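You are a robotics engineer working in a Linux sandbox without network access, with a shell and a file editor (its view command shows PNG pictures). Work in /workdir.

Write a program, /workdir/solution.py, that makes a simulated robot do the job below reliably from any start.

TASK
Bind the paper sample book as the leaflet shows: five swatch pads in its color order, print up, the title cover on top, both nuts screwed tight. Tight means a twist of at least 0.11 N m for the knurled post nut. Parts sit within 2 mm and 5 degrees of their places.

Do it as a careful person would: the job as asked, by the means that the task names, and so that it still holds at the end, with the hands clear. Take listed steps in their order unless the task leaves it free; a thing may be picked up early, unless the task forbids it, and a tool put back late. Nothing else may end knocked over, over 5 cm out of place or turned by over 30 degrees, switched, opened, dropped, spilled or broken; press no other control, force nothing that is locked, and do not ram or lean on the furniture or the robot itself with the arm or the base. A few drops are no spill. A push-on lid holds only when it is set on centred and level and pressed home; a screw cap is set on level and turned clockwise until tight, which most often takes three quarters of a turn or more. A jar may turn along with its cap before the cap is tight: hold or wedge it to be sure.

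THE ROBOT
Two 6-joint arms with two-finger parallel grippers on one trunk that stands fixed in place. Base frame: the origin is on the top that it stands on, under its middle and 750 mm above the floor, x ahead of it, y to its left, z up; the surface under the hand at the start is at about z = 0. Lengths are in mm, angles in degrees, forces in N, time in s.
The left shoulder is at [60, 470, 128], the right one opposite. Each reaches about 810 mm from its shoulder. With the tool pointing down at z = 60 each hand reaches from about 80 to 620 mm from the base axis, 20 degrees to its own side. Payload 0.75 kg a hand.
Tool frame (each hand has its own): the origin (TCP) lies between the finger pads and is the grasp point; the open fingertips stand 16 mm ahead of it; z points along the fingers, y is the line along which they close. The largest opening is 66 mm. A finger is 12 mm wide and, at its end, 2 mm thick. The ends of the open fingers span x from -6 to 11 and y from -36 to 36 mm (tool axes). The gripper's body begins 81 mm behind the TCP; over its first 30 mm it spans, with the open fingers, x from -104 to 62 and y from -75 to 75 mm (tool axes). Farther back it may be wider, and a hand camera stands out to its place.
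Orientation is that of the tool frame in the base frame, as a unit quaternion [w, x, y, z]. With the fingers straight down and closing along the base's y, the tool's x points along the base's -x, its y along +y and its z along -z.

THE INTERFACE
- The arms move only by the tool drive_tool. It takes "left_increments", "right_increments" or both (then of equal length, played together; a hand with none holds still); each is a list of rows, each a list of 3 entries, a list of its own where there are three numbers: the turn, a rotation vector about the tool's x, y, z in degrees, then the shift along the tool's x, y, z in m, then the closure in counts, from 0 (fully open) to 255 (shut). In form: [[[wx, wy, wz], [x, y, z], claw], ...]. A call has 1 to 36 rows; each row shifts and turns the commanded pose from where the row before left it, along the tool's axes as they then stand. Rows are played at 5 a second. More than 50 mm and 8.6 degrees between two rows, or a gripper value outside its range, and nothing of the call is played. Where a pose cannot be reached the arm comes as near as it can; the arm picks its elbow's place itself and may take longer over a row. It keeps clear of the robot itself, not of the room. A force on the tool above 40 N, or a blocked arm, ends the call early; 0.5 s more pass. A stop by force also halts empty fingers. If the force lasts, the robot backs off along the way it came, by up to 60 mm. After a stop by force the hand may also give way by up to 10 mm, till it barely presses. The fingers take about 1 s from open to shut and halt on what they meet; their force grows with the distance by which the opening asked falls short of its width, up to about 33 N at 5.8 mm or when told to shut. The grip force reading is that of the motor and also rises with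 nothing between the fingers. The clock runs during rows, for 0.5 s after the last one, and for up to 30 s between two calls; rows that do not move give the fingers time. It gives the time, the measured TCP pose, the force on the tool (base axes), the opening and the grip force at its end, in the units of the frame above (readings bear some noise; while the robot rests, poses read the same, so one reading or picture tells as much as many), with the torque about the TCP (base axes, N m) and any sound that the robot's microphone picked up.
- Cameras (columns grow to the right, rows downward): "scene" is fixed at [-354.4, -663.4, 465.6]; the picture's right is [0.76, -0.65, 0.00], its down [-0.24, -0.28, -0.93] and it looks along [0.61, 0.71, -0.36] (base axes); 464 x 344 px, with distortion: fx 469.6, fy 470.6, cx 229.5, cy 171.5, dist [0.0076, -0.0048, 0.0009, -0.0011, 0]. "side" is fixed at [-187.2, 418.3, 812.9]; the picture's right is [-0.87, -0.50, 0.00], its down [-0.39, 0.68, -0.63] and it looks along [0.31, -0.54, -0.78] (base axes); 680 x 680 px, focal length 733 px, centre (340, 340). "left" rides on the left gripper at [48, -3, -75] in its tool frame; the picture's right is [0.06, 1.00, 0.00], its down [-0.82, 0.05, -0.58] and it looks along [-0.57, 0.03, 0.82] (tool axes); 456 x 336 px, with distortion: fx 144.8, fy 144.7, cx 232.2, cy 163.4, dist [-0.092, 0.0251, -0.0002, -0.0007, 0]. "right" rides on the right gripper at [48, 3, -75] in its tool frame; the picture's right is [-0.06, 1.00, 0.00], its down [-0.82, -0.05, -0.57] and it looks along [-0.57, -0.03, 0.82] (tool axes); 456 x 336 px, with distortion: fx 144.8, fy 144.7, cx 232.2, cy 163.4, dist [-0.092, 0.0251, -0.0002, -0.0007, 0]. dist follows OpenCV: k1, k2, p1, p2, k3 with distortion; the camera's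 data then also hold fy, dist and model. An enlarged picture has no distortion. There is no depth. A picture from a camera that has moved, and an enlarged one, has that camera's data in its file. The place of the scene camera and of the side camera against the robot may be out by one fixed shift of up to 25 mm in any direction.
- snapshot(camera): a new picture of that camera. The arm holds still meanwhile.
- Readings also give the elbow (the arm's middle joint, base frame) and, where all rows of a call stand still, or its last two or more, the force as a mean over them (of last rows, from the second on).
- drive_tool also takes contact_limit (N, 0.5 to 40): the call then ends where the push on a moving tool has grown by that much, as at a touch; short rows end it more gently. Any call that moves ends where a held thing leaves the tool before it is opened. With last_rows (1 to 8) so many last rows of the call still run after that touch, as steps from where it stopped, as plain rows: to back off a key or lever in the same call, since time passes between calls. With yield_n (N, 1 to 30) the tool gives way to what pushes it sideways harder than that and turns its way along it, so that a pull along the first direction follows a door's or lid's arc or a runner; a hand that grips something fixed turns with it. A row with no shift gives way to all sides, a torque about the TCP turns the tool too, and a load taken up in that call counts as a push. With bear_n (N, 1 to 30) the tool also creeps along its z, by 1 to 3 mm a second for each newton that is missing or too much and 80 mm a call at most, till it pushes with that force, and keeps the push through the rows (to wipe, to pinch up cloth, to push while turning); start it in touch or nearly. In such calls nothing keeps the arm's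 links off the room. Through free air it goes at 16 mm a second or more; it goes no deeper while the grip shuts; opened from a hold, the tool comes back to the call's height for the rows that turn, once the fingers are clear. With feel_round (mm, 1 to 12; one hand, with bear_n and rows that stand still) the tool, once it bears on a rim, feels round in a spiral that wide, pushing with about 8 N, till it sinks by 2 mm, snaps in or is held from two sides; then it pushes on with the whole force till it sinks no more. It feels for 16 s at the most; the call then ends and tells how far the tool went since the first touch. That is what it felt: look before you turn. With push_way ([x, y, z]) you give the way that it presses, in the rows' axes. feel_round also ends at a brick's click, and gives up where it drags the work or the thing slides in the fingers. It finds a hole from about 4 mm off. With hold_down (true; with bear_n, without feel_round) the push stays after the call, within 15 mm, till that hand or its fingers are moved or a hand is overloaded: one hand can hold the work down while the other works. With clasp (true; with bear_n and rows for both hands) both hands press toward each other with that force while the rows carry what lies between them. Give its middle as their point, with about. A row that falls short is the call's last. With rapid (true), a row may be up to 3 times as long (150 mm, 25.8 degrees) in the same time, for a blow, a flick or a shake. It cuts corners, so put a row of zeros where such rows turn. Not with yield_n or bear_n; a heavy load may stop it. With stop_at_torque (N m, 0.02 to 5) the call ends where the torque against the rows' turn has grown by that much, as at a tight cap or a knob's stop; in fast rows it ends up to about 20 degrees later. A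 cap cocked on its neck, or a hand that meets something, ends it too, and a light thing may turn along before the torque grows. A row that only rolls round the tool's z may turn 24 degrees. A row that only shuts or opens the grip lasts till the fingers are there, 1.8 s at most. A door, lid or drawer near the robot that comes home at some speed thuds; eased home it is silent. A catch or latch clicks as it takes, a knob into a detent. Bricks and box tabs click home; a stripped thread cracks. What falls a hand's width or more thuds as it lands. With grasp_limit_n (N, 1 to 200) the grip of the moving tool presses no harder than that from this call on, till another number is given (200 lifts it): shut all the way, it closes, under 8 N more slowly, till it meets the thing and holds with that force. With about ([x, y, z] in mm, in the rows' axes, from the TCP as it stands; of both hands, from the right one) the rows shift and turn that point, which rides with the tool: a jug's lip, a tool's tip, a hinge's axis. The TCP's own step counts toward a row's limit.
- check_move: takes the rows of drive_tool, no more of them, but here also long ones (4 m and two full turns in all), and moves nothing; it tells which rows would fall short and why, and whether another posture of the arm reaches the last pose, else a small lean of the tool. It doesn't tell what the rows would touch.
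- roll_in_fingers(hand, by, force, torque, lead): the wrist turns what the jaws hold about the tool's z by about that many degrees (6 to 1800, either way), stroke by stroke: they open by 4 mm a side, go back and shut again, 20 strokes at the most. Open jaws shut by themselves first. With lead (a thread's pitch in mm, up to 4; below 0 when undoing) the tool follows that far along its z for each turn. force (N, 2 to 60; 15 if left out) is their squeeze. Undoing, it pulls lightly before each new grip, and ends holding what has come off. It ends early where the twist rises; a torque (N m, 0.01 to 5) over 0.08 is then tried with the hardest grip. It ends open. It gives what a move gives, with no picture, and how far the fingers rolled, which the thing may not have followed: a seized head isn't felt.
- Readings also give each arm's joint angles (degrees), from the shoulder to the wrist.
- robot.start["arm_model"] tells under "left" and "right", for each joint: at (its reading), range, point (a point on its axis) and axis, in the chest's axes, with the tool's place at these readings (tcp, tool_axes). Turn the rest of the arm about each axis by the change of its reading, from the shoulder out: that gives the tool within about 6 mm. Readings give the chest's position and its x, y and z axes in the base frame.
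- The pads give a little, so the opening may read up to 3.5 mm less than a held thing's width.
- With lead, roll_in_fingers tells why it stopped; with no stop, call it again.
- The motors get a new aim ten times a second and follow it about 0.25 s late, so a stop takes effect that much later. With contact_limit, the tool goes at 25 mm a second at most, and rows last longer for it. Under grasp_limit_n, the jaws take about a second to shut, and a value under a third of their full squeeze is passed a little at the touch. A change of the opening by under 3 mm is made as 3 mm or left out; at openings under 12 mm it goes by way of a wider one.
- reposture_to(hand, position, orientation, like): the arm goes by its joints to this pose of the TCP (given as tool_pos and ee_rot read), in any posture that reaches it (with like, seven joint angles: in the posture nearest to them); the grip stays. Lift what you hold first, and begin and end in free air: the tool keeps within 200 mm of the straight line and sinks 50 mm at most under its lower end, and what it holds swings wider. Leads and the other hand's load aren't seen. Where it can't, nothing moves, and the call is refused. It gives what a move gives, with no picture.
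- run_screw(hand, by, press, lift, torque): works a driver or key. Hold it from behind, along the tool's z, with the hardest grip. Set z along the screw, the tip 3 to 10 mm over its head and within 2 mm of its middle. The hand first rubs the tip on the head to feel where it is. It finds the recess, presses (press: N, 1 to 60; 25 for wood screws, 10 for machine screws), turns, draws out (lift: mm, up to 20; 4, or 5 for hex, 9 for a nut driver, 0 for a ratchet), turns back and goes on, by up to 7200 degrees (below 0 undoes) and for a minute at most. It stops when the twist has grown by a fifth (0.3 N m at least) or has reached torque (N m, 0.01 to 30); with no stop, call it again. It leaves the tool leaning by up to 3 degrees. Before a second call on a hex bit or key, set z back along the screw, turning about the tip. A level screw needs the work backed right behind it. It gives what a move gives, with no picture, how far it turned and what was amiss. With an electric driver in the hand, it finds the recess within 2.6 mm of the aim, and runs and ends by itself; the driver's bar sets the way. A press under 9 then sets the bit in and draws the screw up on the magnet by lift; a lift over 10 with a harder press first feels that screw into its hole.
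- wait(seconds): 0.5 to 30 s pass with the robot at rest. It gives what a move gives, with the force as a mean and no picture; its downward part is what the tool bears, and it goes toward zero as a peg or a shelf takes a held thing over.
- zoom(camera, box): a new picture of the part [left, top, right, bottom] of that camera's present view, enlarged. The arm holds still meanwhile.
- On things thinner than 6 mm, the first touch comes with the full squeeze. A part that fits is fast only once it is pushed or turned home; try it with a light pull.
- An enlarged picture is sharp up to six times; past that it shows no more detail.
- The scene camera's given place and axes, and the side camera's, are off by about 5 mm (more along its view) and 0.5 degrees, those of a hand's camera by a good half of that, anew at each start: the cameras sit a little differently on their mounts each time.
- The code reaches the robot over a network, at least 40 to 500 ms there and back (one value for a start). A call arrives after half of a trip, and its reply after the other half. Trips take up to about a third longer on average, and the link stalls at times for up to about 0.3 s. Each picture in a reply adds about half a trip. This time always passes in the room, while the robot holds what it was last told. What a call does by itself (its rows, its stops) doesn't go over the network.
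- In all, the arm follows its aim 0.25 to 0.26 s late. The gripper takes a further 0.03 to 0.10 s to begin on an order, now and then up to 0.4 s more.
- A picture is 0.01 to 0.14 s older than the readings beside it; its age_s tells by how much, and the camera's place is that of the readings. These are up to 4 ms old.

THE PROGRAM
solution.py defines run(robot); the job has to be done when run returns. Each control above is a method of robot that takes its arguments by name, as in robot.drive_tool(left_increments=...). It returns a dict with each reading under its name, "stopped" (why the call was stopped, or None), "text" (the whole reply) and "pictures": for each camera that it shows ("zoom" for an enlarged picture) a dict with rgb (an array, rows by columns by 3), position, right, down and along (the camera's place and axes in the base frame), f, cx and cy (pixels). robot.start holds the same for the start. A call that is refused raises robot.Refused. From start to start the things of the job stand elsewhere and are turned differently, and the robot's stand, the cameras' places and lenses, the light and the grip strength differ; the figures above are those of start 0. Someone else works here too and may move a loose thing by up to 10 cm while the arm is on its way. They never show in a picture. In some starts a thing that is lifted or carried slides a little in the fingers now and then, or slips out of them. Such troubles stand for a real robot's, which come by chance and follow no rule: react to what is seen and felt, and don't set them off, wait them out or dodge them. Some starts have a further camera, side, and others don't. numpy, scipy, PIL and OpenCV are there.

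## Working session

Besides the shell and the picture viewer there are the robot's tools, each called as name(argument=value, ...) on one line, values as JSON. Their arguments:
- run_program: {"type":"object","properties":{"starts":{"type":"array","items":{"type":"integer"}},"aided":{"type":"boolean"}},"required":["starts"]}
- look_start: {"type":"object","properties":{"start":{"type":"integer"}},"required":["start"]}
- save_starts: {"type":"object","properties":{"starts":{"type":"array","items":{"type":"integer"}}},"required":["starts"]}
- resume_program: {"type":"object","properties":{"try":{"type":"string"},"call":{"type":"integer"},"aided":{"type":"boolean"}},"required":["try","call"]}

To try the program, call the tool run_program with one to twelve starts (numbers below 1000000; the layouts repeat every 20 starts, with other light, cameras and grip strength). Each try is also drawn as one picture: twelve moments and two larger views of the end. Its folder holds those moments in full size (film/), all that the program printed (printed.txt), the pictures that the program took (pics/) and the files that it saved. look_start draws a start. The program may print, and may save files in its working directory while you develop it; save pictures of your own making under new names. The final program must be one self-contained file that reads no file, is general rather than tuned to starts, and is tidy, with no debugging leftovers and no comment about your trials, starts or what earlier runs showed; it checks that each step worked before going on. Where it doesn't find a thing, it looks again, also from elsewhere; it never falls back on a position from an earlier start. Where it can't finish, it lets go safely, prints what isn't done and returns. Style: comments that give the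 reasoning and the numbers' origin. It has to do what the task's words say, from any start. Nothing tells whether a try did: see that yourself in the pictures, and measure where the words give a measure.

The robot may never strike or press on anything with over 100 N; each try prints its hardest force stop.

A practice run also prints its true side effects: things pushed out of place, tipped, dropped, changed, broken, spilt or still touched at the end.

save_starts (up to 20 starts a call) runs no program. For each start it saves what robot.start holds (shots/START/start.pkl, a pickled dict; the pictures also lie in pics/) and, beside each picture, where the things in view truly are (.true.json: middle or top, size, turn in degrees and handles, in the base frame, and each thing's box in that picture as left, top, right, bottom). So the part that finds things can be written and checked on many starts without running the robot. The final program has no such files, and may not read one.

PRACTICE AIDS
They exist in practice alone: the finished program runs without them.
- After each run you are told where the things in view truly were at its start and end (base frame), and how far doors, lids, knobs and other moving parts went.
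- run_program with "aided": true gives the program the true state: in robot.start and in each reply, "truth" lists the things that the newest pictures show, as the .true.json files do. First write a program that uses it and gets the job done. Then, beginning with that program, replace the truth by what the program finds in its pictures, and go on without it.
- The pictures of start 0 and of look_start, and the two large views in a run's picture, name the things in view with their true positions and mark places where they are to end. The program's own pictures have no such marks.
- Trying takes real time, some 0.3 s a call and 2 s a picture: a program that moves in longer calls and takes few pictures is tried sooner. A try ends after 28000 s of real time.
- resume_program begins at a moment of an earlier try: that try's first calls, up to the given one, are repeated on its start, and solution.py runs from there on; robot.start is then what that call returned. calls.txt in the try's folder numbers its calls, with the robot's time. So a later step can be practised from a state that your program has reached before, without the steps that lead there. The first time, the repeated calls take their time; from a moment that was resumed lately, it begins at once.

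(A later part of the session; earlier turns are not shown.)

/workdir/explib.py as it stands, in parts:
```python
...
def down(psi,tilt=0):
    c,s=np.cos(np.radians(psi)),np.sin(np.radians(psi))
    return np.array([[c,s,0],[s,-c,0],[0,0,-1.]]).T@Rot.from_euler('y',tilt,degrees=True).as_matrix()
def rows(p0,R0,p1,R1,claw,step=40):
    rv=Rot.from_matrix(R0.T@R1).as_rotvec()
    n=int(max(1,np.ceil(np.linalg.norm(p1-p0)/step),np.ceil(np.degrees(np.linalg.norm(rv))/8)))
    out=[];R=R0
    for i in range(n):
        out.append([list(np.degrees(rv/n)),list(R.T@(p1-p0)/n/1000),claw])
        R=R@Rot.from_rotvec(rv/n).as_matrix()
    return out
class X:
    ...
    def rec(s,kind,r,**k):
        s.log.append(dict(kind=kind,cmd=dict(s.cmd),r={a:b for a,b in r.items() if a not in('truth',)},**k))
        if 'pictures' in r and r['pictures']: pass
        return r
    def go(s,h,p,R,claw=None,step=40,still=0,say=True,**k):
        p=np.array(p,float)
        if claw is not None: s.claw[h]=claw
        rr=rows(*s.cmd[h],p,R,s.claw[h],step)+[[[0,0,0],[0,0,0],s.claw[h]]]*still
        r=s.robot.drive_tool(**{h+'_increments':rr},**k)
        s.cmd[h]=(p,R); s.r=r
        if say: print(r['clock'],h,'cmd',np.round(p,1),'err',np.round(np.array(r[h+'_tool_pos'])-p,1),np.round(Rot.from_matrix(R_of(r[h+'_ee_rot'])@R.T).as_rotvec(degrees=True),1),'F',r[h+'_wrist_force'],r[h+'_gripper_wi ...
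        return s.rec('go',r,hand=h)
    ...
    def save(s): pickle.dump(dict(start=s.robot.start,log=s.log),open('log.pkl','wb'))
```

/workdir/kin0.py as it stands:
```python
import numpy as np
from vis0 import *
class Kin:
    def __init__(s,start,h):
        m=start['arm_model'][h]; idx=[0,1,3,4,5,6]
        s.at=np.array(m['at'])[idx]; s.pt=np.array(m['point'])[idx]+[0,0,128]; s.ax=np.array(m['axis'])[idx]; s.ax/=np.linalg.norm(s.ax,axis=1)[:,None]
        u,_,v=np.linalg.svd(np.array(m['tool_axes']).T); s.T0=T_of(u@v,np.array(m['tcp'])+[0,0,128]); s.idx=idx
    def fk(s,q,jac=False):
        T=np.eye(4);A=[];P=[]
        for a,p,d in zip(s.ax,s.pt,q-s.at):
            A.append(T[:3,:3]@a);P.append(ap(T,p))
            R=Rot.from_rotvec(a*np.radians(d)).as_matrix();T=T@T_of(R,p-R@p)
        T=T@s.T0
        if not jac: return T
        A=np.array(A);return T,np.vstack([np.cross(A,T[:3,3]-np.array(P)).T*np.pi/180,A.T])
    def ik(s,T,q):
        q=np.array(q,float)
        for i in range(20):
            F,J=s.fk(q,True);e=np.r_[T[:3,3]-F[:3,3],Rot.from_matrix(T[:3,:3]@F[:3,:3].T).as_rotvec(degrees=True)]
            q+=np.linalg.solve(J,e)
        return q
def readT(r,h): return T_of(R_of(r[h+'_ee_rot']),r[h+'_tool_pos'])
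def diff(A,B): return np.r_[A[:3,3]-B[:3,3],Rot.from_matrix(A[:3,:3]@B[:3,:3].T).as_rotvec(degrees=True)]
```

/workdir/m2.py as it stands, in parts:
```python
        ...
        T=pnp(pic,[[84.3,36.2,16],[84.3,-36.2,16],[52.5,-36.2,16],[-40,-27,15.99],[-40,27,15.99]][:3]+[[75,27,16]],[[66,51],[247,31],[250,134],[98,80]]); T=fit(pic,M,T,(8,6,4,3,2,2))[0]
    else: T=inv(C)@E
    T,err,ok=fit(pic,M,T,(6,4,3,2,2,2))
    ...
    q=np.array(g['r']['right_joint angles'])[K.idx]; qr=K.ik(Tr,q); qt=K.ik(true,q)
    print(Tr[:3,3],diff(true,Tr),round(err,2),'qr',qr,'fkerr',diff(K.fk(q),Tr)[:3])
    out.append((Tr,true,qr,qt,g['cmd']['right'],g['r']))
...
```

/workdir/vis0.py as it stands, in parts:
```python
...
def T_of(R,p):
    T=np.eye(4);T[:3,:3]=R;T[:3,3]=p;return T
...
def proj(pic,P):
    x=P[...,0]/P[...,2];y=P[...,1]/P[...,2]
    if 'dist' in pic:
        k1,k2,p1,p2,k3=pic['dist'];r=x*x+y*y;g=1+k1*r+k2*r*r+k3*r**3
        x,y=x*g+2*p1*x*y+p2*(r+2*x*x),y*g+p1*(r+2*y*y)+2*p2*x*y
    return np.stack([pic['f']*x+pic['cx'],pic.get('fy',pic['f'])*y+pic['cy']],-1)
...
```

```bash
cd /workdir; python3 - <<'E'
s=open('m2.py').read()
a=s.index("        T=pnp(");b=s.index("    else: T=inv(C)")
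s=s[:a]+"""        from scipy.optimize import least_squares
        T=inv(C)@W;PP=np.array([[84.3,36.2,16],[84.3,-36.2,16],[52.5,-36.2,16],[76.3,28.2,16],[48,16,65],[0,27,15]]);UU=np.array([[66,51],[247,31],[250,134],[98,80],[103,159],[141,250]])
        f=lambda x:T_of(Rot.from_rotvec(x[:3]).as_matrix(),x[3:])@T
        x=least_squares(lambda x:np.r_[(proj(pic,ap(f(x),PP))-UU).ravel()[:10],x[:3]*10,x[3:]*.1],np.zeros(6)).x
        T=fit(pic,M,f(x),(8,6,4,3,2,2))[0]
"""+s[b:]
s=s.replace("L[i0:]","L[i0-1:]").replace(",'fkerr',diff(K.fk(q),Tr)[:3])",",'dq',qt-qr)")
open('m2.py','w').write(s)
E
python3 m2.py
```

```text
[251.3   7.  104.8] [ 0.08  3.9   3.62 -0.17  0.79 -1.07] 0.2 qr [ 68.22  33.52  64.27  -0.19  81.82 -24.79] dq [-0.11  1.13 -2.66  0.67  1.97  0.89]
[253.2   6.5 103.9] [ 0.    3.85  3.89 -0.15  0.76 -1.03] 0.22 qr [ 68.01  33.61  64.3   -0.19  81.71 -25.01] dq [-0.09  1.08 -2.62  0.65  1.97  0.86]
[255.9   6.6 104.3] [-0.08  3.58  3.45 -0.07  0.67 -1.02] 0.19 qr [ 67.73  33.85  63.79  -0.19  81.97 -25.29] dq [-0.07  0.95 -2.3   0.6   1.68  0.89]
[257.6   7.1 104.4] [-0.33  3.46  3.15 -0.06  0.55 -1.04] 0.19 qr [ 67.58  34.11  63.33  -0.18  82.17 -25.44] dq [-0.01  0.86 -2.1   0.49  1.5   0.98]
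[261.5   6.3 104.2] [ 0.17  3.41  3.28 -0.11  0.79 -1.07] 0.19 qr [ 67.14  34.3   63.05  -0.18  82.27 -25.88] dq [-0.13  1.02 -2.41  0.69  1.79  0.87]
[265.7   7.3 105. ] [-0.43  3.5   3.38 -0.15  0.47 -1.  ] 0.2 qr [ 66.76  34.88  61.87  -0.18  82.86 -26.26] dq [ 0.05  0.93 -2.28  0.37  1.67  1.02]
[264.4   7.6 104.7] [-0.57  3.48  3.21 -0.09  0.42 -1.03] 0.21 qr [ 66.9   34.84  62.01  -0.18  82.76 -26.2 ] dq [ 0.07  0.86 -2.11  0.35  1.51  1.07]
[260.4   8.2 103.2] [-0.54  3.37  3.24 -0.01  0.37 -1.  ] 0.2 qr [ 67.39  34.89  62.21  -0.32  82.81 -25.69] dq [ 0.07  0.74 -1.92  0.34  1.33  1.02]
[257.3   7.7  98.4] [-0.22  3.49  3.26 -0.13  0.65 -1.06] 0.21 qr [ 67.65  34.83  63.25  -0.23  82.05 -25.44] dq [-0.05  0.96 -2.3   0.56  1.71  0.95]
[254.9   7.2  95.7] [-0.03  3.6   3.32 -0.2   0.65 -1.07] 0.19 qr [ 67.89  34.81  63.8   -0.26  81.77 -25.2 ] dq [-0.06  1.03 -2.44  0.54  1.83  0.94]
[252.9   7.1  94.5] [ 0.19  3.75  3.63 -0.17  0.79 -1.08] 0.2 qr [ 68.1   34.86  63.94  -0.28  81.84 -24.98] dq [-0.13  1.09 -2.6   0.69  1.96  0.86]
[250.6   6.9  92.4] [ 0.09  3.94  3.57 -0.31  0.79 -1.09] 0.21 qr [ 68.35  34.82  64.42  -0.34  81.55 -24.72] dq [-0.1   1.22 -2.82  0.64  2.17  0.9 ]
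[249.1   7.   91.6] [-0.08  3.8   3.08 -0.19  0.54 -1.09] 0.18 qr [ 68.49  34.83  64.56  -0.29  81.51 -24.58] dq [-0.01  1.02 -2.37  0.46  1.73  1.01]
[246.7   6.7  88.6] [-0.11  3.9   3.61 -0.22  0.76 -1.11] 0.22 qr [ 68.74  34.88  65.05  -0.31  81.22 -24.33] dq [-0.08  1.09 -2.61  0.65  1.99  0.93]
[243.    7.1  87.4] [ 0.32  4.26  3.43 -0.4   0.89 -1.17] 0.21 qr [ 69.16  34.83  65.37  -0.36  81.1  -23.9 ] dq [-0.14  1.39 -3.08  0.73  2.39  0.91]
[238.8   6.9  86.2] [ 0.71  4.59  3.8  -0.55  1.19 -1.24] 0.2 qr [ 69.61  34.63  65.97  -0.42  80.86 -23.44] dq [-0.27  1.66 -3.62  0.96  2.89  0.81]
[239.6   6.8  86.4] [ 0.5   4.51  3.7  -0.53  1.06 -1.21] 0.21 qr [ 69.52  34.66  65.87  -0.42  80.93 -23.45] dq [-0.2   1.58 -3.47  0.85  2.76  0.87]
[244.    6.1  87.4] [ 0.09  4.35  3.4  -0.48  0.78 -1.17] 0.21 qr [ 69.03  34.62  65.74  -0.41  80.84 -23.94] dq [-0.06  1.41 -3.11  0.59  2.43  1.01]
[248.    6.9  91.7] [ 0.05  3.87  3.43 -0.21  0.7  -1.12] 0.18 qr [ 68.63  34.54  65.04  -0.38  81.1  -24.35] dq [-0.08  1.09 -2.56  0.6   1.92  0.95]
[248.8   8.6  95.4] [-0.43  3.84  3.42 -0.18  0.6  -1.08] 0.19 qr [ 68.63  34.54  64.32  -0.4   81.46 -24.35] dq [ 0.    1.01 -2.42  0.51  1.79  1.01]
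[249.2  10.   97. ] [ 0.05  3.59  3.71 -0.09  0.68 -1.1 ] 0.19 qr [ 68.6   34.58  63.94  -0.28  81.5  -24.4 ] dq [-0.09  0.95 -2.37  0.61  1.75  0.92]
[250.   11.9 100.6] [ 0.28  4.05  3.63 -0.36  0.73 -1.09] 0.2 qr [ 68.64  34.68  63.07  -0.41  81.95 -24.42] dq [-0.08  1.34 -3.04  0.56  2.31  0.94]
[249.8  14.5 103.5] [-1.43  3.67  2.64 -0.11 -0.28 -1.09] 0.21 qr [ 68.73  34.81  62.28  -0.32  82.2  -24.34] dq [ 0.41  0.64 -1.62 -0.32  0.99  1.53]
[250.2  18.  103.6] [-0.7   3.08  3.37  0.27  0.31 -0.99] 0.14 qr [ 68.83  35.64  60.83  -0.32  82.83 -24.25] dq [ 0.05  0.44 -1.41  0.38  0.83  1.  ]
[249.4  21.4 103.4] [-0.72  2.84  3.41  0.26  0.24 -0.99] 0.14 qr [ 69.05  36.35  59.62  -0.33  83.33 -24.04] dq [ 0.07  0.39 -1.34  0.31  0.8   1.03]
[248.8  19.6 100.5] [-0.58  3.17  3.48  0.22  0.29 -0.97] 0.16 qr [ 69.05  36.4   60.08  -0.36  83.33 -24.03] dq [ 0.05  0.51 -1.57  0.35  0.96  0.98]
[248.4  15.6  92.4] [-1.32  3.46  2.64 -0.   -0.23 -1.08] 0.17 qr [ 68.92  36.33  61.78  -0.31  82.43 -24.08] dq [ 0.35  0.52 -1.43 -0.2   0.84  1.45]
[248.2  13.4  88.5] [-1.33  3.4   2.43 -0.04 -0.32 -1.11] 0.18 qr [ 68.86  36.38  62.43  -0.35  82.23 -24.13] dq [ 0.38  0.5  -1.36 -0.29  0.79  1.53]
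[248.4  11.7  86.4] [-0.49  3.87  3.28 -0.2   0.56 -1.12] 0.22 qr [ 68.78  36.32  62.96  -0.37  82.02 -24.2 ] dq [ 0.02  1.04 -2.46  0.48  1.82  1.07]
[248.8   9.7  86.3] [ 0.14  4.14  3.33 -0.42  0.7  -1.11] 0.2 qr [ 68.69  36.04  63.47  -0.44  81.94 -24.29] dq [-0.05  1.36 -3.03  0.54  2.33  0.97]
[248.5   8.3  86.6] [-0.16  4.01  3.34 -0.39  0.75 -1.1 ] 0.22 qr [ 68.62  35.66  64.07  -0.33  81.67 -24.37] dq [-0.05  1.28 -2.88  0.59  2.24  0.97]
[248.4   6.2  86.8] [ 0.11  3.94  3.13 -0.41  0.67 -1.11] 0.22 qr [ 68.55  35.2   64.85  -0.33  81.36 -24.44] dq [-0.05  1.26 -2.8   0.51  2.17  0.98]
[248.6   3.   86.5] [-0.18  4.14  3.37 -0.37  0.67 -1.09] 0.23 qr [ 68.44  34.58  65.98  -0.44  80.88 -24.53] dq [-0.01  1.21 -2.77  0.52  2.15  0.98]
[249.3  -0.4  86.7] [ 0.02  3.72  3.68 -0.22  0.74 -1.08] 0.22 qr [ 68.2   33.81  67.29  -0.39  80.2  -24.77] dq [-0.09  1.01 -2.46  0.64  1.94  0.87]
[249.4  -3.9  87. ] [ 0.55  4.29  3.62 -0.6   1.13 -1.11] 0.21 qr [ 68.04  33.09  68.47  -0.39  79.73 -24.93] dq [-0.21  1.55 -3.37  0.86  2.8   0.74]
[249.6  -2.6  87.9] [ 0.14  3.94  3.83 -0.28  0.86 -1.08] 0.22 qr [ 68.05  33.22  68.08  -0.32  79.85 -24.93] dq [-0.13  1.13 -2.69  0.73  2.15  0.82]
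[250.5   1.8  95.8] [ 0.18  3.7   3.71 -0.09  0.93 -1.08] 0.2 qr [ 68.16  33.03  66.86  -0.38  80.17 -24.89] dq [-0.19  1.   -2.44  0.84  1.87  0.76]
[250.4   6.5 103.3] [ 0.12  3.69  3.94 -0.1   0.77 -1.07] 0.21 qr [ 68.39  33.17  65.18  -0.43  81.   -24.67] dq [-0.12  1.   -2.48  0.68  1.86  0.85]
[250.7   6.6 104.9] [ 0.2   3.79  3.78 -0.22  0.85 -1.07] 0.21 qr [ 68.36  33.16  64.88  -0.43  81.3  -24.7 ] dq [-0.14  1.15 -2.72  0.71  2.09  0.84]
[250.4   6.1 104.9] [ 0.26  3.72  3.6  -0.19  0.76 -1.08] 0.21 qr [ 68.34  33.2   64.81  -0.34  81.54 -24.73] dq [-0.12  1.1  -2.6   0.64  1.96  0.88]
[250.2   6.3 107.5] [-0.03  3.47  3.59  0.01  0.69 -1.08] 0.2 qr [ 68.37  33.14  64.41  -0.34  82.01 -24.71] dq [-0.1   0.86 -2.18  0.65  1.57  0.9 ]
[250.4   6.8 109.7] [ 0.04  3.77  3.72 -0.19  0.7  -1.07] 0.2 qr [ 68.38  33.11  64.03  -0.38  82.3  -24.69] dq [-0.07  1.1  -2.61  0.58  1.95  0.93]
[250.1   6.3 112.2] [ 0.32  3.45  3.97 -0.06  0.77 -1.06] 0.19 qr [ 68.38  33.2   63.39  -0.36  83.21 -24.69] dq [-0.16  0.99 -2.46  0.69  1.82  0.83]
[250.4   6.7 116.3] [ 0.44  3.83  3.64 -0.25  0.92 -1.11] 0.22 qr [ 68.37  33.21  62.59  -0.36  84.01 -24.71] dq [-0.18  1.32 -2.97  0.77  2.23  0.85]
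[250.5   7.7 116.3] [ 0.63  3.64  4.16 -0.12  0.96 -1.09] 0.18 qr [ 68.39  33.23  62.56  -0.34  83.76 -24.69] dq [-0.24  1.19 -2.84  0.85  2.12  0.77]
[250.6   7.9 113.6] [ 0.29  3.82  3.58 -0.23  0.74 -1.09] 0.2 qr [ 68.38  33.14  63.23  -0.32  82.92 -24.7 ] dq [-0.1   1.21 -2.77  0.59  2.05  0.93]
[250.9   8.6 112.7] [ 0.27  3.7   3.56 -0.18  0.7  -1.09] 0.21 qr [ 68.41  33.17  63.36  -0.4   82.56 -24.66] dq [-0.1   1.12 -2.62  0.58  1.92  0.93]
[250.6   7.9 109.6] [ 0.21  3.83  3.87 -0.12  0.79 -1.08] 0.2 qr [ 68.4   33.17  63.96  -0.36  82.06 -24.67] dq [-0.13  1.1  -2.64  0.69  1.94  0.88]
[250.4   7.3 107.1] [ 0.32  3.97  3.85 -0.28  0.97 -1.08] 0.22 qr [ 68.38  33.18  64.42  -0.32  81.7  -24.7 ] dq [-0.18  1.31 -3.01  0.8   2.32  0.81]
[250.3   7.4 106.3] [ 0.11  3.76  3.85 -0.12  0.81 -1.06] 0.18 qr [ 68.43  33.05  64.8   -0.41  81.23 -24.64] dq [-0.13  1.05 -2.56  0.71  1.92  0.84]
[250.5   7.7 105.8] [-0.04  3.76  3.75 -0.1   0.74 -1.06] 0.21 qr [ 68.38  33.11  64.79  -0.3   81.14 -24.7 ] dq [-0.09  1.   -2.46  0.64  1.82  0.89]
[250.8   8.3 104. ] [ 0.1   3.89  3.57 -0.26  0.85 -1.07] 0.21 qr [ 68.39  33.24  64.92  -0.34  80.78 -24.68] dq [-0.12  1.2  -2.77  0.69  2.12  0.86]
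[251.1   8.8 100.8] [-0.15  3.94  3.42 -0.17  0.79 -1.07] 0.2 qr [ 68.38  33.48  65.13  -0.34  80.33 -24.69] dq [-0.08  1.1  -2.57  0.67  1.92  0.9 ]
[251.1   8.8  96.2] [-0.36  4.06  3.5  -0.2   0.71 -1.05] 0.2 qr [ 68.38  33.64  65.73  -0.34  79.56 -24.69] dq [-0.02  1.08 -2.56  0.58  1.93  0.95]
[251.    8.7  96. ] [-0.29  3.87  3.35 -0.12  0.71 -1.07] 0.2 qr [ 68.42  33.66  65.75  -0.45  79.58 -24.62] dq [-0.04  0.99 -2.36  0.61  1.75  0.93]
[249.9   6.   96.1] [-0.18  3.97  3.55 -0.16  0.65 -1.07] 0.22 qr [ 68.37  33.53  65.94  -0.3   80.19 -24.7 ] dq [-0.03  1.02 -2.46  0.55  1.83  0.95]
[249.9   5.7  98.1] [ 0.12  3.43  3.67 -0.06  0.76 -1.05] 0.21 qr [ 68.39  33.71  65.24  -0.38  81.12 -24.67] dq [-0.14  0.9  -2.27  0.7   1.71  0.81]
[250.    5.7  98.1] [-0.    3.51  3.88 -0.12  0.81 -1.05] 0.2 qr [ 68.4   33.63  65.37  -0.43  80.95 -25.47] dq [-0.13  0.96 -2.41  0.72  1.86  0.81]
[250.1   5.7  98.1] [-0.09  3.62  3.61 -0.13  0.76 -1.07] 0.21 qr [ 68.39  33.64  65.36  -0.43  80.95 -26.37] dq [-0.1   0.97 -2.38  0.67  1.81  0.87]
[250.3   5.7  98.2] [-0.36  3.54  3.53 -0.08  0.65 -1.05] 0.22 qr [ 68.36  33.65  65.33  -0.43  80.97 -27.29] dq [-0.04  0.87 -2.19  0.59  1.64  0.92]
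[250.3   5.7  98.3] [-0.25  3.59  3.28 -0.11  0.5  -1.08] 0.2 qr [ 68.42  33.59  65.41  -0.58  80.88 -27.85] dq [ 0.01  0.88 -2.16  0.43  1.58  1.02]
[250.4   6.  101.1] [ 0.17  3.97  3.63 -0.24  0.77 -1.07] 0.19 qr [ 68.41  33.65  64.76  -0.53  81.57 -27.63] dq [-0.1   1.19 -2.75  0.63  2.08  0.87]
[250.4   6.  101.1] [-0.23  3.65  3.37 -0.17  0.65 -1.06] 0.17 qr [ 68.41  33.65  64.76  -0.53  81.58 -26.66] dq [-0.04  0.99 -2.37  0.56  1.78  0.94]
[250.8   6.6 103.3] [-0.45  3.51  3.51 -0.06  0.52 -1.06] 0.2 qr [ 68.42  33.57  64.47  -0.62  81.74 -25.83] dq [ 0.01  0.83 -2.12  0.47  1.54  1.  ]
[250.8   6.6 103.3] [-0.18  3.55  3.55 -0.09  0.67 -1.05] 0.2 qr [ 68.42  33.58  64.46  -0.62  81.74 -24.93] dq [-0.07  0.93 -2.29  0.6   1.69  0.9 ]
[250.8   6.6 103.3] [ 0.45  3.96  3.84 -0.28  0.9  -1.09] 0.18 qr [ 68.42  33.58  64.45  -0.62  81.76 -23.64] dq [-0.17  1.29 -2.98  0.74  2.29  0.82]
[250.8   6.6 103.3] [-0.16  3.62  3.49 -0.18  0.6  -1.08] 0.19 qr [ 68.38  33.55  64.51  -0.52  81.69 -22.72] dq [-0.02  0.99 -2.39  0.49  1.79  0.98]
[250.8   6.7 103.3] [ 0.13  3.57  3.76 -0.08  0.71 -1.08] 0.19 qr [ 68.43  33.61  64.42  -0.62  81.77 -23.47] dq [-0.11  0.96 -2.39  0.64  1.77  0.87]
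[250.8   6.7 103.3] [ 0.42  3.91  3.73 -0.25  0.81 -1.07] 0.2 qr [ 68.43  33.6   64.42  -0.62  81.77 -24.2 ] dq [-0.14  1.22 -2.84  0.67  2.15  0.83]
```

```bash
cd /workdir; (grep -v "^from vis0" vis0.py; grep -v "^from vis0" kin0.py; cat explib.py) > solution.py; cat >> solution.py <<'E'
def run(robot):
    x=X(robot); h='right'; K=Kin(robot.start,h)
    x.go('left',[300,330,220],down(180))
    x.go(h,[235,-40,160],down(273)); r=x.go(h,[235,-40,110],down(273),still=2)
    for i in range(3): x.go(h,[235,-40,110],down(273),still=2)
    q0=K.ik(T_of(down(273),[235,-40,110]),np.array(r[h+'_joint angles'])[K.idx])
    for j in range(6):
        seq=np.r_[np.arange(0,2.01,.2),np.arange(1.8,-2.01,-.2),np.arange(-1.8,0.01,.2)]
        if j in(0,3,5): seq=seq/2
        for d in seq:
            q=q0.copy();q[j]+=d;T=K.fk(q)
            x.go(h,T[:3,3],T[:3,:3],say=False); x.log[-1].update(j=j,qc=q)
    for j in (1,2,1,2):
        for d in (3,0,0,0,-3,0,0,0):
            q=q0.copy();q[j]+=d;T=K.fk(q)
            x.go(h,T[:3,3],T[:3,:3],say=False); x.log[-1].update(j=10+j,qc=q)
    x.save()
E
cat > m3.py <<'E'
from kin0 import *
import sys
D=pickle.load(open(sys.argv[1],'rb'));L=[e for e in D['log'] if 'qc' in e];K=Kin(D['start'],'right')
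A=[]
for e in L:
    r=e['r'];q=K.ik(readT(r,'right'),e['qc']);J=K.fk(q,True)[1]
    tau=J[:3].T@np.array(r['right_wrist_force'])*180/np.pi/1000+J[3:].T@np.array(r['right_moment'])
    A.append(np.r_[e['j'],e['qc'],q,tau])
A=np.array(A);np.save('m3.npy',A)
im=np.full((900,1500,3),255,np.uint8)
def plot(ox,oy,xs,ys,sx,sy,t):
    cv2.line(im,(ox-220,oy),(ox+220,oy),(200,200,200));cv2.line(im,(ox,oy-220),(ox,oy+220),(200,200,200))
    P=np.c_[ox+xs*sx,oy-ys*sy].astype(np.int32);cv2.polylines(im,[P],False,(255,0,0))
    for p in P:cv2.circle(im,tuple(map(int,p)),2,(0,0,255),-1)
    cv2.putText(im,t,(ox-200,oy-200),0,.5,(0,0,0))
np.set_printoptions(suppress=True,precision=2,linewidth=220)
for j in range(6):
    B=A[A[:,0]==j];q0=A[0,1+j];s=200 if j in(0,3,5) else 100
    plot(250+500*(j%3),225+450*(j//3),B[:,1+j]-q0,B[:,7+j]-q0,s,s,f'j{j} {s}px/deg')
    e=B[:,1+j]-B[:,7+j];print(j,'lag range',e.min().round(2),e.max().round(2),'tau',B[:,13+j].min().round(2),B[:,13+j].max().round(2),'slope',np.polyfit(e,B[:,13+j],1))
cv2.imwrite('v/a.png',im)
B=A[A[:,0]>=10];print((B[:16,1:7]-B[:16,7:13])[:,[1,2,4]].T);print(B[:16,13:][:,[1,2,4]].T)
E
```

```text
(no output)
```

run_program(starts=[0])

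```text
start 0: the program ran to its end; ended at 225 s after 284 calls; force stops 0; side effects: none; picture: runs/004_start0/film.png
truly, at the start (base frame, mm): purple swatch pad middle [322.0, 190.0, 24.0], turned -87.0 degrees; green swatch pad middle [152.0, 181.0, 24.0], turned -87.0 degrees; yellow swatch pad middle [178.0, -269.0, 24.0], turned -87.0 degrees; orange swatch pad middle [348.0, -259.0, 24.0], turned 93.0 degrees; red swatch pad middle [237.0, 186.0, 24.0], turned 93.0 degrees; title cover middle [335.0, -34.0, 21.0], turned -87.0 degrees; knurled post nut middle [69.0, -178.0, 7.0], turned 37.0 degrees; knurled post nut middle [112.0, -164.0, 7.0], turned -123.0 degrees; white swatch pad middle [263.0, -264.0, 24.0], turned -87.0 degrees; leaflet middle [530.0, -65.0, 133.0], turned -86.0 degrees; sample book board middle [250.0, -39.0, 10.0], turned -87.0 degrees; back cover middle [225.0, -40.0, 38.0], turned -87.0 degrees
truly, at the end (base frame, mm): purple swatch pad middle [322.0, 190.0, 24.0], turned -87.0 degrees; green swatch pad middle [152.0, 181.0, 24.0], turned -87.0 degrees; yellow swatch pad middle [178.0, -269.0, 24.0], turned -87.0 degrees; orange swatch pad middle [348.0, -259.0, 24.0], turned 93.0 degrees; red swatch pad middle [237.0, 186.0, 24.0], turned 93.0 degrees; title cover middle [335.0, -34.0, 21.0], turned -87.0 degrees; knurled post nut middle [69.0, -178.0, 7.0], turned 37.0 degrees; knurled post nut middle [112.0, -164.0, 7.0], turned -123.0 degrees; back cover middle [225.0, -40.0, 38.0], turned -87.0 degrees; sample book board middle [250.0, -39.0, 10.0], turned -87.0 degrees; white swatch pad middle [263.0, -264.0, 24.0], turned -87.0 degrees; leaflet middle [530.0, -65.0, 133.0], turned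 -86.0 degrees; tied bouquet middle [513.0, 622.0, 221.0], turned -90.0 degrees; glass jar middle [497.0, 615.0, 79.0], turned -90.0 degrees
1.9 left cmd [300. 330. 220.] err [ 1.5 -3.3 -3.4] [-0.1  0.3  0.2] F [4.8, -4.2, 4.2] 66.0 [30.6, -14.6, 0.0, 107.8, 0.2, 87.0, 30.7] None
4.9 right cmd [235. -40. 160.] err [ 1.3 -5.   1.9] [-0.4 -0.4 -0.6] F [-3.5, -8.0, -2.3] 66.0 [67.7, 20.7, 0.0, 74.2, -0.5, 85.3, -24.7] None
6.2 right cmd [235. -40. 110.] err [ 1.1 -0.7  6.1] [ 0.3 -0.6 -0.2] F [0.6, 1.4, 3.3] 66.0 [67.9, 22.4, 0.0, 80.4, -0.5, 76.6, -24.9] None
7.4 right cmd [235. -40. 110.] err [ 1.1 -0.7  6.1] [ 0.3 -0.6 -0.2] F [0.8, 1.2, 4.6] 66.0 [67.9, 22.4, 0.0, 80.4, -0.5, 76.6, -24.9] None
8.6 right cmd [235. -40. 110.] err [ 1.1 -0.7  6.1] [ 0.3 -0.6 -0.2] F [1.5, 1.2, 3.8] 66.0 [67.9, 22.4, 0.0, 80.4, -0.5, 76.6, -24.9] None
9.9 right cmd [235. -40. 110.] err [ 1.1 -0.7  6.1] [ 0.3 -0.6 -0.2] F [0.9, 1.3, 3.6] 66.0 [67.9, 22.4, 0.0, 80.4, -0.5, 76.6, -24.9] None
```

```bash
cd /workdir; python3 m3.py runs/004_start0/log.pkl
```

```text
0 lag range -0.48 0.21 tau -0.57 0.67 slope [-0.69 -0.11]
1 lag range -2.4 0.71 tau -1.27 1.9 slope [-0.54 -0.02]
2 lag range -0.39 0.63 tau -1.92 2.76 slope [-4.59  1.19]
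3 lag range 0.2 1.04 tau -0.24 0.23 slope [-0.17  0.09]
4 lag range -0.89 0.56 tau -1.04 1.9 slope [-1.1   0.32]
5 lag range -0.83 0.43 tau -0.07 0.06 slope [-0.06 -0.01]
[[ 0.5  -2.33 -2.32 -2.32 -1.98  0.72  0.63  0.63  0.11 -0.06 -0.06 -0.06 -0.09 -0.07 -0.03 -0.03]
 [ 0.17  0.2   0.39  0.39  0.39  0.09  0.03  0.03  1.02  0.22  0.22  0.22  0.29  1.1   0.8   0.8 ]
 [-0.09 -0.14 -0.35 -0.35 -0.28  0.07  0.11  0.11  0.02 -0.16 -0.16 -0.16 -0.26 -0.16 -0.16 -0.16]]
[[-0.59  1.46  1.56  1.7   0.5  -1.18 -0.82 -1.27 -0.59  1.02  0.09  0.31  0.07 -0.69 -1.16 -1.34]
 [ 0.59  0.68  0.03  0.4  -1.77 -1.04 -0.56 -0.74 -0.72  2.96  1.7   1.63  2.15 -0.82 -1.2  -1.29]
 [ 0.82 -0.35 -0.83 -0.57 -1.64 -0.07  0.08  0.2  -0.4   1.75  1.29  1.13  1.51 -0.35 -0.38 -0.35]]
```

View /workdir/v/a.png

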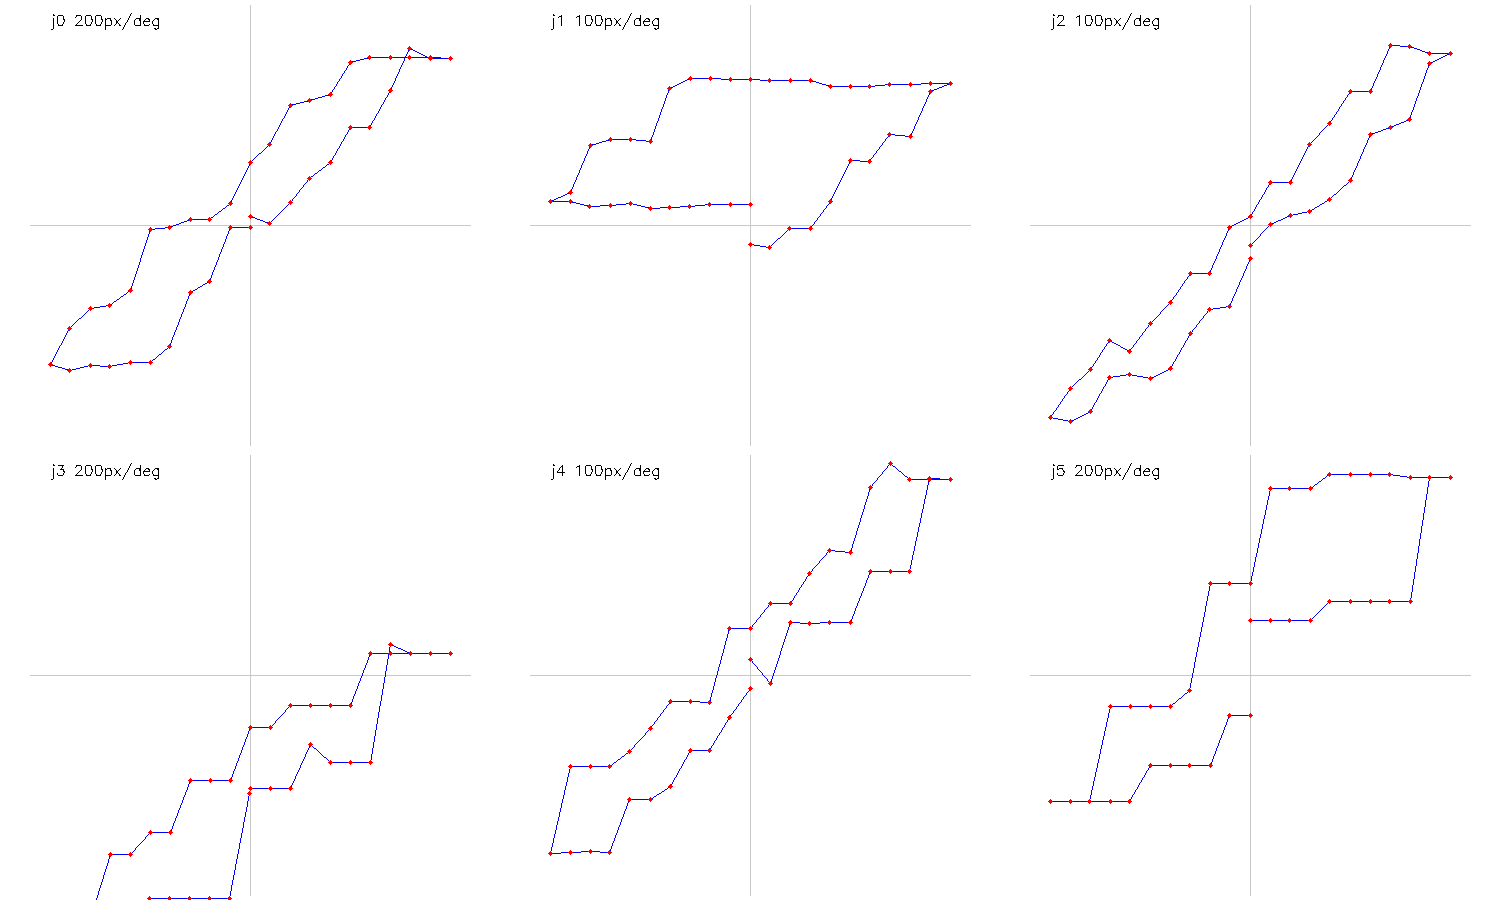

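```bash
cd /workdir; (grep -v "^from vis0" vis0.py; grep -v "^from vis0" kin0.py; cat explib.py) > solution.py; cat >> solution.py <<'E'
def run(robot):
    x=X(robot); h='right'; K=Kin(robot.start,h)
    x.cmd={k:(v[0],down(180)) for k,v in x.cmd.items()}
    x.go('left',[300,330,220],down(180))
    x.go(h,[235,-40,160],down(273)); r=x.go(h,[235,-40,110],down(273),still=2)
    q0=K.ik(T_of(down(273),[235,-40,110]),np.array(r[h+'_joint angles'])[K.idx])
    def path(qs,**k):
        rr=[]
        for q in qs:
            T=K.fk(q); rr+=rows(*x.cmd[h],T[:3,3],T[:3,:3],0); x.cmd[h]=(T[:3,3],T[:3,:3])
        x.rec('go',robot.drive_tool(right_increments=rr),qc=qs[-1],**k)
    rng=np.random.default_rng(0)
    A=np.array([1,3.6,1.6,2,2,2.5])
    for name,prof in (('step',[1,1,1,0,0]),('ramp',[1,1,.66,.33,0,0]),('slow',[1,1,.85,.7,.55,.4,.25,.1,0,0]),('dith',[1,-.85,.7,-.6,.5,-.4,.3,-.25,.2,-.15,.1,-.05,0,0])):
        for s in (1,-1):
            for i in range(8):
                q=q0+rng.uniform(-.5,.5,6)
                path([q-s*A*a for a in prof],j=name,s=s)
    # pulses
    for j in (0,2,3,4):
        for i in range(16):
            path([q0+np.eye(6)[j]*a*(1 if (i//4)%2==0 else -1)*[.3,0,.6,.6,.7][j]*(1+.25*(i%4)) for a in (1,0,0)],j='pulse%d'%j,s=0)
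    r=robot.reposture_to(hand=h,position=[235,-40,110],orientation=list(np.roll(Rot.from_matrix(down(273)).as_quat(),1)));print(r['text'])
    x.cmd[h]=(np.array([235,-40,110.]),down(273))
    for s in (1,-1):
        for i in range(3):
            q=q0+rng.uniform(-.5,.5,6)
            path([q-s*A*a for a in [1,1,.66,.33,0,0]],j='after',s=s)
    x.save()
E
cat > m4.py <<'E'
from kin0 import *
import sys
np.set_printoptions(suppress=True,precision=2,linewidth=220)
D=pickle.load(open(sys.argv[1],'rb'));L=[e for e in D['log'] if 'qc' in e];K=Kin(D['start'],'right')
import itertools
for key,g in itertools.groupby(L,lambda e:(e['j'],e['s'])):
    g=list(g);Q=np.array([e['qc']-K.ik(readT(e['r'],'right'),e['qc']) for e in g]);X=np.array([diff(readT(e['r'],'right'),K.fk(e['qc'])) for e in g])
    if key[0].startswith('pulse'): print(key,-Q[:,int(key[0][-1])])
    else: print(key,'lag',Q.mean(0),'sd',Q.std(0),'cart sd',X.std(0))
E
```

```text
(no output)
```

run_program(starts=[0])

```text
start 0: the program crashed; ended at 8 s after 4 calls; force stops 0; side effects: none; picture: runs/005_start0/film.png
truly, at the start (base frame, mm): purple swatch pad middle [322.0, 190.0, 24.0], turned -87.0 degrees; green swatch pad middle [152.0, 181.0, 24.0], turned -87.0 degrees; yellow swatch pad middle [178.0, -269.0, 24.0], turned -87.0 degrees; orange swatch pad middle [348.0, -259.0, 24.0], turned 93.0 degrees; red swatch pad middle [237.0, 186.0, 24.0], turned 93.0 degrees; title cover middle [335.0, -34.0, 21.0], turned -87.0 degrees; knurled post nut middle [69.0, -178.0, 7.0], turned 37.0 degrees; knurled post nut middle [112.0, -164.0, 7.0], turned -123.0 degrees; white swatch pad middle [263.0, -264.0, 24.0], turned -87.0 degrees; leaflet middle [530.0, -65.0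, 133.0], turned -86.0 degrees; sample book board middle [250.0, -39.0, 10.0], turned -87.0 degrees; back cover middle [225.0, -40.0, 38.0], turned -87.0 degrees
truly, at the end (base frame, mm): purple swatch pad middle [322.0, 190.0, 24.0], turned -87.0 degrees; green swatch pad middle [152.0, 181.0, 24.0], turned -87.0 degrees; yellow swatch pad middle [178.0, -269.0, 24.0], turned -87.0 degrees; orange swatch pad middle [348.0, -259.0, 24.0], turned 93.0 degrees; red swatch pad middle [237.0, 186.0, 24.0], turned 93.0 degrees; title cover middle [335.0, -34.0, 21.0], turned -87.0 degrees; knurled post nut middle [69.0, -178.0, 7.0], turned 37.0 degrees; knurled post nut middle [112.0, -164.0, 7.0], turned -123.0 degrees; back cover middle [225.0, -40.0, 38.0], turned -87.0 degrees; sample book board middle [250.0, -39.0, 10.0], turned -87.0 degrees; white swatch pad middle [263.0, -264.0, 24.0], turned -87.0 degrees; leaflet middle [530.0, -65.0, 133.0], turned -86.0 degrees; tied bouquet middle [513.0, 622.0, 221.0], turned -90.0 degrees; glass jar middle [497.0, 615.0, 79.0], turned -90.0 degrees
1.8 left cmd [300. 330. 220.] err [ 2.4 -4.1 -0.2] [0.5 1.  0. ] F [4.7, -3.8, 3.7] 66.0 [30.7, -13.8, 0.0, 106.5, 0.1, 88.4, 30.6] None
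4.8 right cmd [235. -40. 160.] err [ 0.1 -5.7  2.4] [-0.9  0.1 -0.6] F [-2.7, -6.3, -1.3] 66.0 [67.7, 21.0, 0.0, 73.8, -0.3, 86.1, -24.8] None
6.2 right cmd [235. -40. 110.] err [-0.3 -2.3  5.9] [ 0.  -0.3 -0.2] F [0.8, 1.6, 3.3] 66.0 [67.9, 22.3, 0.0, 80.7, -0.3, 76.9, -24.9] None
Traceback (most recent call last):
  File "solution.py", line 133, in run
    path([q-s*A*a for a in prof],j=name,s=s)
    ~~~~^^^^^^^^^^^^^^^^^^^^^^^^^^^^^^^^^^^^
  File "solution.py", line 126, in path
    x.rec('go',robot.drive_tool(right_increments=rr),qc=qs[-1],**k)
    ~~~~~^^^^^^^^^^^^^^^^^^^^^^^^^^^^^^^^^^^^^^^^^^^^^^^^^^^^^^^^^^
TypeError: X.rec() got multiple values for argument 's'
```

```bash
cd /workdir; python3 m4.py runs/005_start0/log.pkl
```

```text
Traceback (most recent call last):
  File "/workdir/m4.py", line 4, in <module>
    D=pickle.load(open(sys.argv[1],'rb'));L=[e for e in D['log'] if 'qc' in e];K=Kin(D['start'],'right')
                  ~~~~^^^^^^^^^^^^^^^^^^
FileNotFoundError: [Errno 2] No such file or directory: 'runs/005_start0/log.pkl'
```

```bash
cd /workdir; sed -i "s/,s=s)/,sg=s)/; s/,s=0)/,sg=0)/" solution.py; sed -i "s/e\['s'\]/e['sg']/" m4.py
```

```text
(no output)
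```

run_program(starts=[0], aided=true)

```text
start 0: the program ran to its end; ended at 270 s after 138 calls; force stops 0; side effects: none; picture: runs/006_start0/film.png
truly, at the start (base frame, mm): purple swatch pad middle [322.0, 190.0, 24.0], turned -87.0 degrees; green swatch pad middle [152.0, 181.0, 24.0], turned -87.0 degrees; yellow swatch pad middle [178.0, -269.0, 24.0], turned -87.0 degrees; orange swatch pad middle [348.0, -259.0, 24.0], turned 93.0 degrees; red swatch pad middle [237.0, 186.0, 24.0], turned 93.0 degrees; title cover middle [335.0, -34.0, 21.0], turned -87.0 degrees; knurled post nut middle [69.0, -178.0, 7.0], turned 37.0 degrees; knurled post nut middle [112.0, -164.0, 7.0], turned -123.0 degrees; white swatch pad middle [263.0, -264.0, 24.0], turned -87.0 degrees; leaflet middle [530.0, -65.0, 133.0], turned -86.0 degrees; sample book board middle [250.0, -39.0, 10.0], turned -87.0 degrees; back cover middle [225.0, -40.0, 38.0], turned -87.0 degrees
truly, at the end (base frame, mm): purple swatch pad middle [322.0, 190.0, 24.0], turned -87.0 degrees; green swatch pad middle [152.0, 181.0, 24.0], turned -87.0 degrees; yellow swatch pad middle [178.0, -269.0, 24.0], turned -87.0 degrees; orange swatch pad middle [348.0, -259.0, 24.0], turned 93.0 degrees; red swatch pad middle [237.0, 186.0, 24.0], turned 93.0 degrees; title cover middle [335.0, -34.0, 21.0], turned -87.0 degrees; knurled post nut middle [69.0, -178.0, 7.0], turned 37.0 degrees; knurled post nut middle [112.0, -164.0, 7.0], turned -123.0 degrees; back cover middle [225.0, -40.0, 38.0], turned -87.0 degrees; sample book board middle [250.0, -39.0, 10.0], turned -87.0 degrees; white swatch pad middle [263.0, -264.0, 24.0], turned -87.0 degrees; leaflet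 middle [530.0, -65.0, 133.0], turned -86.0 degrees; tied bouquet middle [513.0, 622.0, 221.0], turned -90.0 degrees; glass jar middle [497.0, 615.0, 79.0], turned -90.0 degrees
1.8 left cmd [300. 330. 220.] err [ 2.4 -3.9 -0.4] [0.5 1.  0. ] F [4.7, -3.8, 3.7] 66.0 [30.6, -13.8, 0.0, 106.5, 0.1, 88.4, 30.6] None
4.8 right cmd [235. -40. 160.] err [-0.6 -6.5  2. ] [-0.7 -0.1 -0.6] F [-3.4, -7.6, -2.0] 66.0 [67.8, 20.6, 0.0, 74.3, -0.3, 85.8, -24.7] None
6.1 right cmd [235. -40. 110.] err [ 0.3 -2.4  6.2] [ 0.1 -0.4 -0.2] F [0.9, 0.8, 3.2] 66.0 [67.9, 22.3, 0.0, 80.5, -0.3, 77.0, -24.8] None
clock: 257.7
left_tool_pos: [301.2, 328.1, 218.7]
left_ee_rot: [-0.011, -0.001, 1.0, 0.004]
left_wrist_force: [4.2, -3.0, 2.7]
left_moment: [0.01, 0.06, 0.03]
left_gripper_width: 66.0
left_grip_force: 0.1
left_joint angles: [30.4, -14.1, 0.0, 106.9, 0.1, 88.4, 30.5]
left_elbow: [47.1, 478.0, 434.1]
right_tool_pos: [235.3, -40.5, 100.9]
right_ee_rot: [0.01, 0.727, -0.687, 0.007]
right_wrist_force: [0.7, 3.2, 0.5]
right_moment: [-0.01, -0.02, -0.01]
right_gripper_width: 66.0
right_grip_force: 0.1
right_joint angles: [67.9, 24.5, 0.0, 80.1, -0.3, 76.9, -25.2]
right_elbow: [127.0, -304.1, 376.1]
chest position: [0.1, -0.3, 127.9]
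chest axes: [[1.0, 0.0, 0.0], [0.0, 1.0, 0.0], [0.0, 0.0, 1.0]]
```

```bash
cd /workdir; python3 m4.py runs/006_start0/log.pkl
```

```text
('step', 1) lag [ 0.07  0.39  0.64  0.44 -0.6   0.17] sd [0.15 0.21 0.13 0.1  0.11 0.16] cart sd [0.91 0.65 1.26 0.21 0.05 0.08]
('step', -1) lag [-0.25 -1.88 -0.35  0.3  -1.01 -0.36] sd [0.09 0.12 0.22 0.16 0.17 0.17] cart sd [0.7  0.7  0.29 0.09 0.18 0.12]
('ramp', 1) lag [ 0.03  0.34  0.75  0.57 -0.57 -0.  ] sd [0.08 0.16 0.25 0.09 0.24 0.08] cart sd [0.59 0.65 0.7  0.1  0.09 0.1 ]
('ramp', -1) lag [-0.3  -2.1   0.01  0.33 -1.03 -0.33] sd [0.07 0.18 0.16 0.1  0.2  0.17] cart sd [0.4  0.35 0.82 0.2  0.12 0.1 ]
('slow', 1) lag [ 0.01  0.33  0.74  0.53 -0.58  0.03] sd [0.05 0.1  0.18 0.12 0.18 0.09] cart sd [0.3  0.53 0.58 0.12 0.16 0.09]
('slow', -1) lag [-0.25 -2.06  0.13  0.29 -1.04 -0.35] sd [0.1  0.11 0.17 0.16 0.12 0.16] cart sd [0.79 0.63 1.16 0.19 0.2  0.08]
('dith', 1) lag [-0.03 -0.99  0.59  0.39 -1.01 -0.05] sd [0.07 0.08 0.14 0.06 0.14 0.13] cart sd [0.69 0.72 1.05 0.17 0.09 0.08]
('dith', -1) lag [-0.05 -0.89  0.62  0.33 -1.1   0.08] sd [0.1  0.24 0.34 0.1  0.13 0.16] cart sd [0.97 1.15 1.39 0.14 0.11 0.11]
('pulse0', 0) [ 0.05  0.13  0.19  0.13  0.14 -0.01 -0.01 -0.13  0.04  0.25  0.28  0.34  0.2   0.06  0.08 -0.21]
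('pulse2', 0) [-0.58 -0.52 -0.5  -0.61 -0.72 -0.71 -0.37 -0.89 -0.7  -0.53 -0.39 -0.4  -1.04 -1.08 -1.1  -0.88]
('pulse3', 0) [-0.14 -0.14 -0.08 -0.45 -0.52 -0.58 -0.74 -0.41 -0.36 -0.36 -0.32 -0.19 -0.51 -0.56 -0.4  -0.4 ]
('pulse4', 0) [1.13 1.12 1.02 1.12 0.6  0.49 0.61 0.17 0.9  1.07 1.03 0.89 0.63 0.93 0.54 0.58]
('after', 1) lag [ 0.15 -0.25  0.2   0.21  0.1   0.13] sd [0.08 0.12 0.14 0.04 0.08 0.16] cart sd [0.35 0.58 0.28 0.08 0.03 0.07]
('after', -1) lag [-0.19 -2.47 -0.81  0.1  -0.19 -0.24] sd [0.02 0.08 0.09 0.09 0.03 0.09] cart sd [0.22 0.73 0.38 0.07 0.09 0.07]
```

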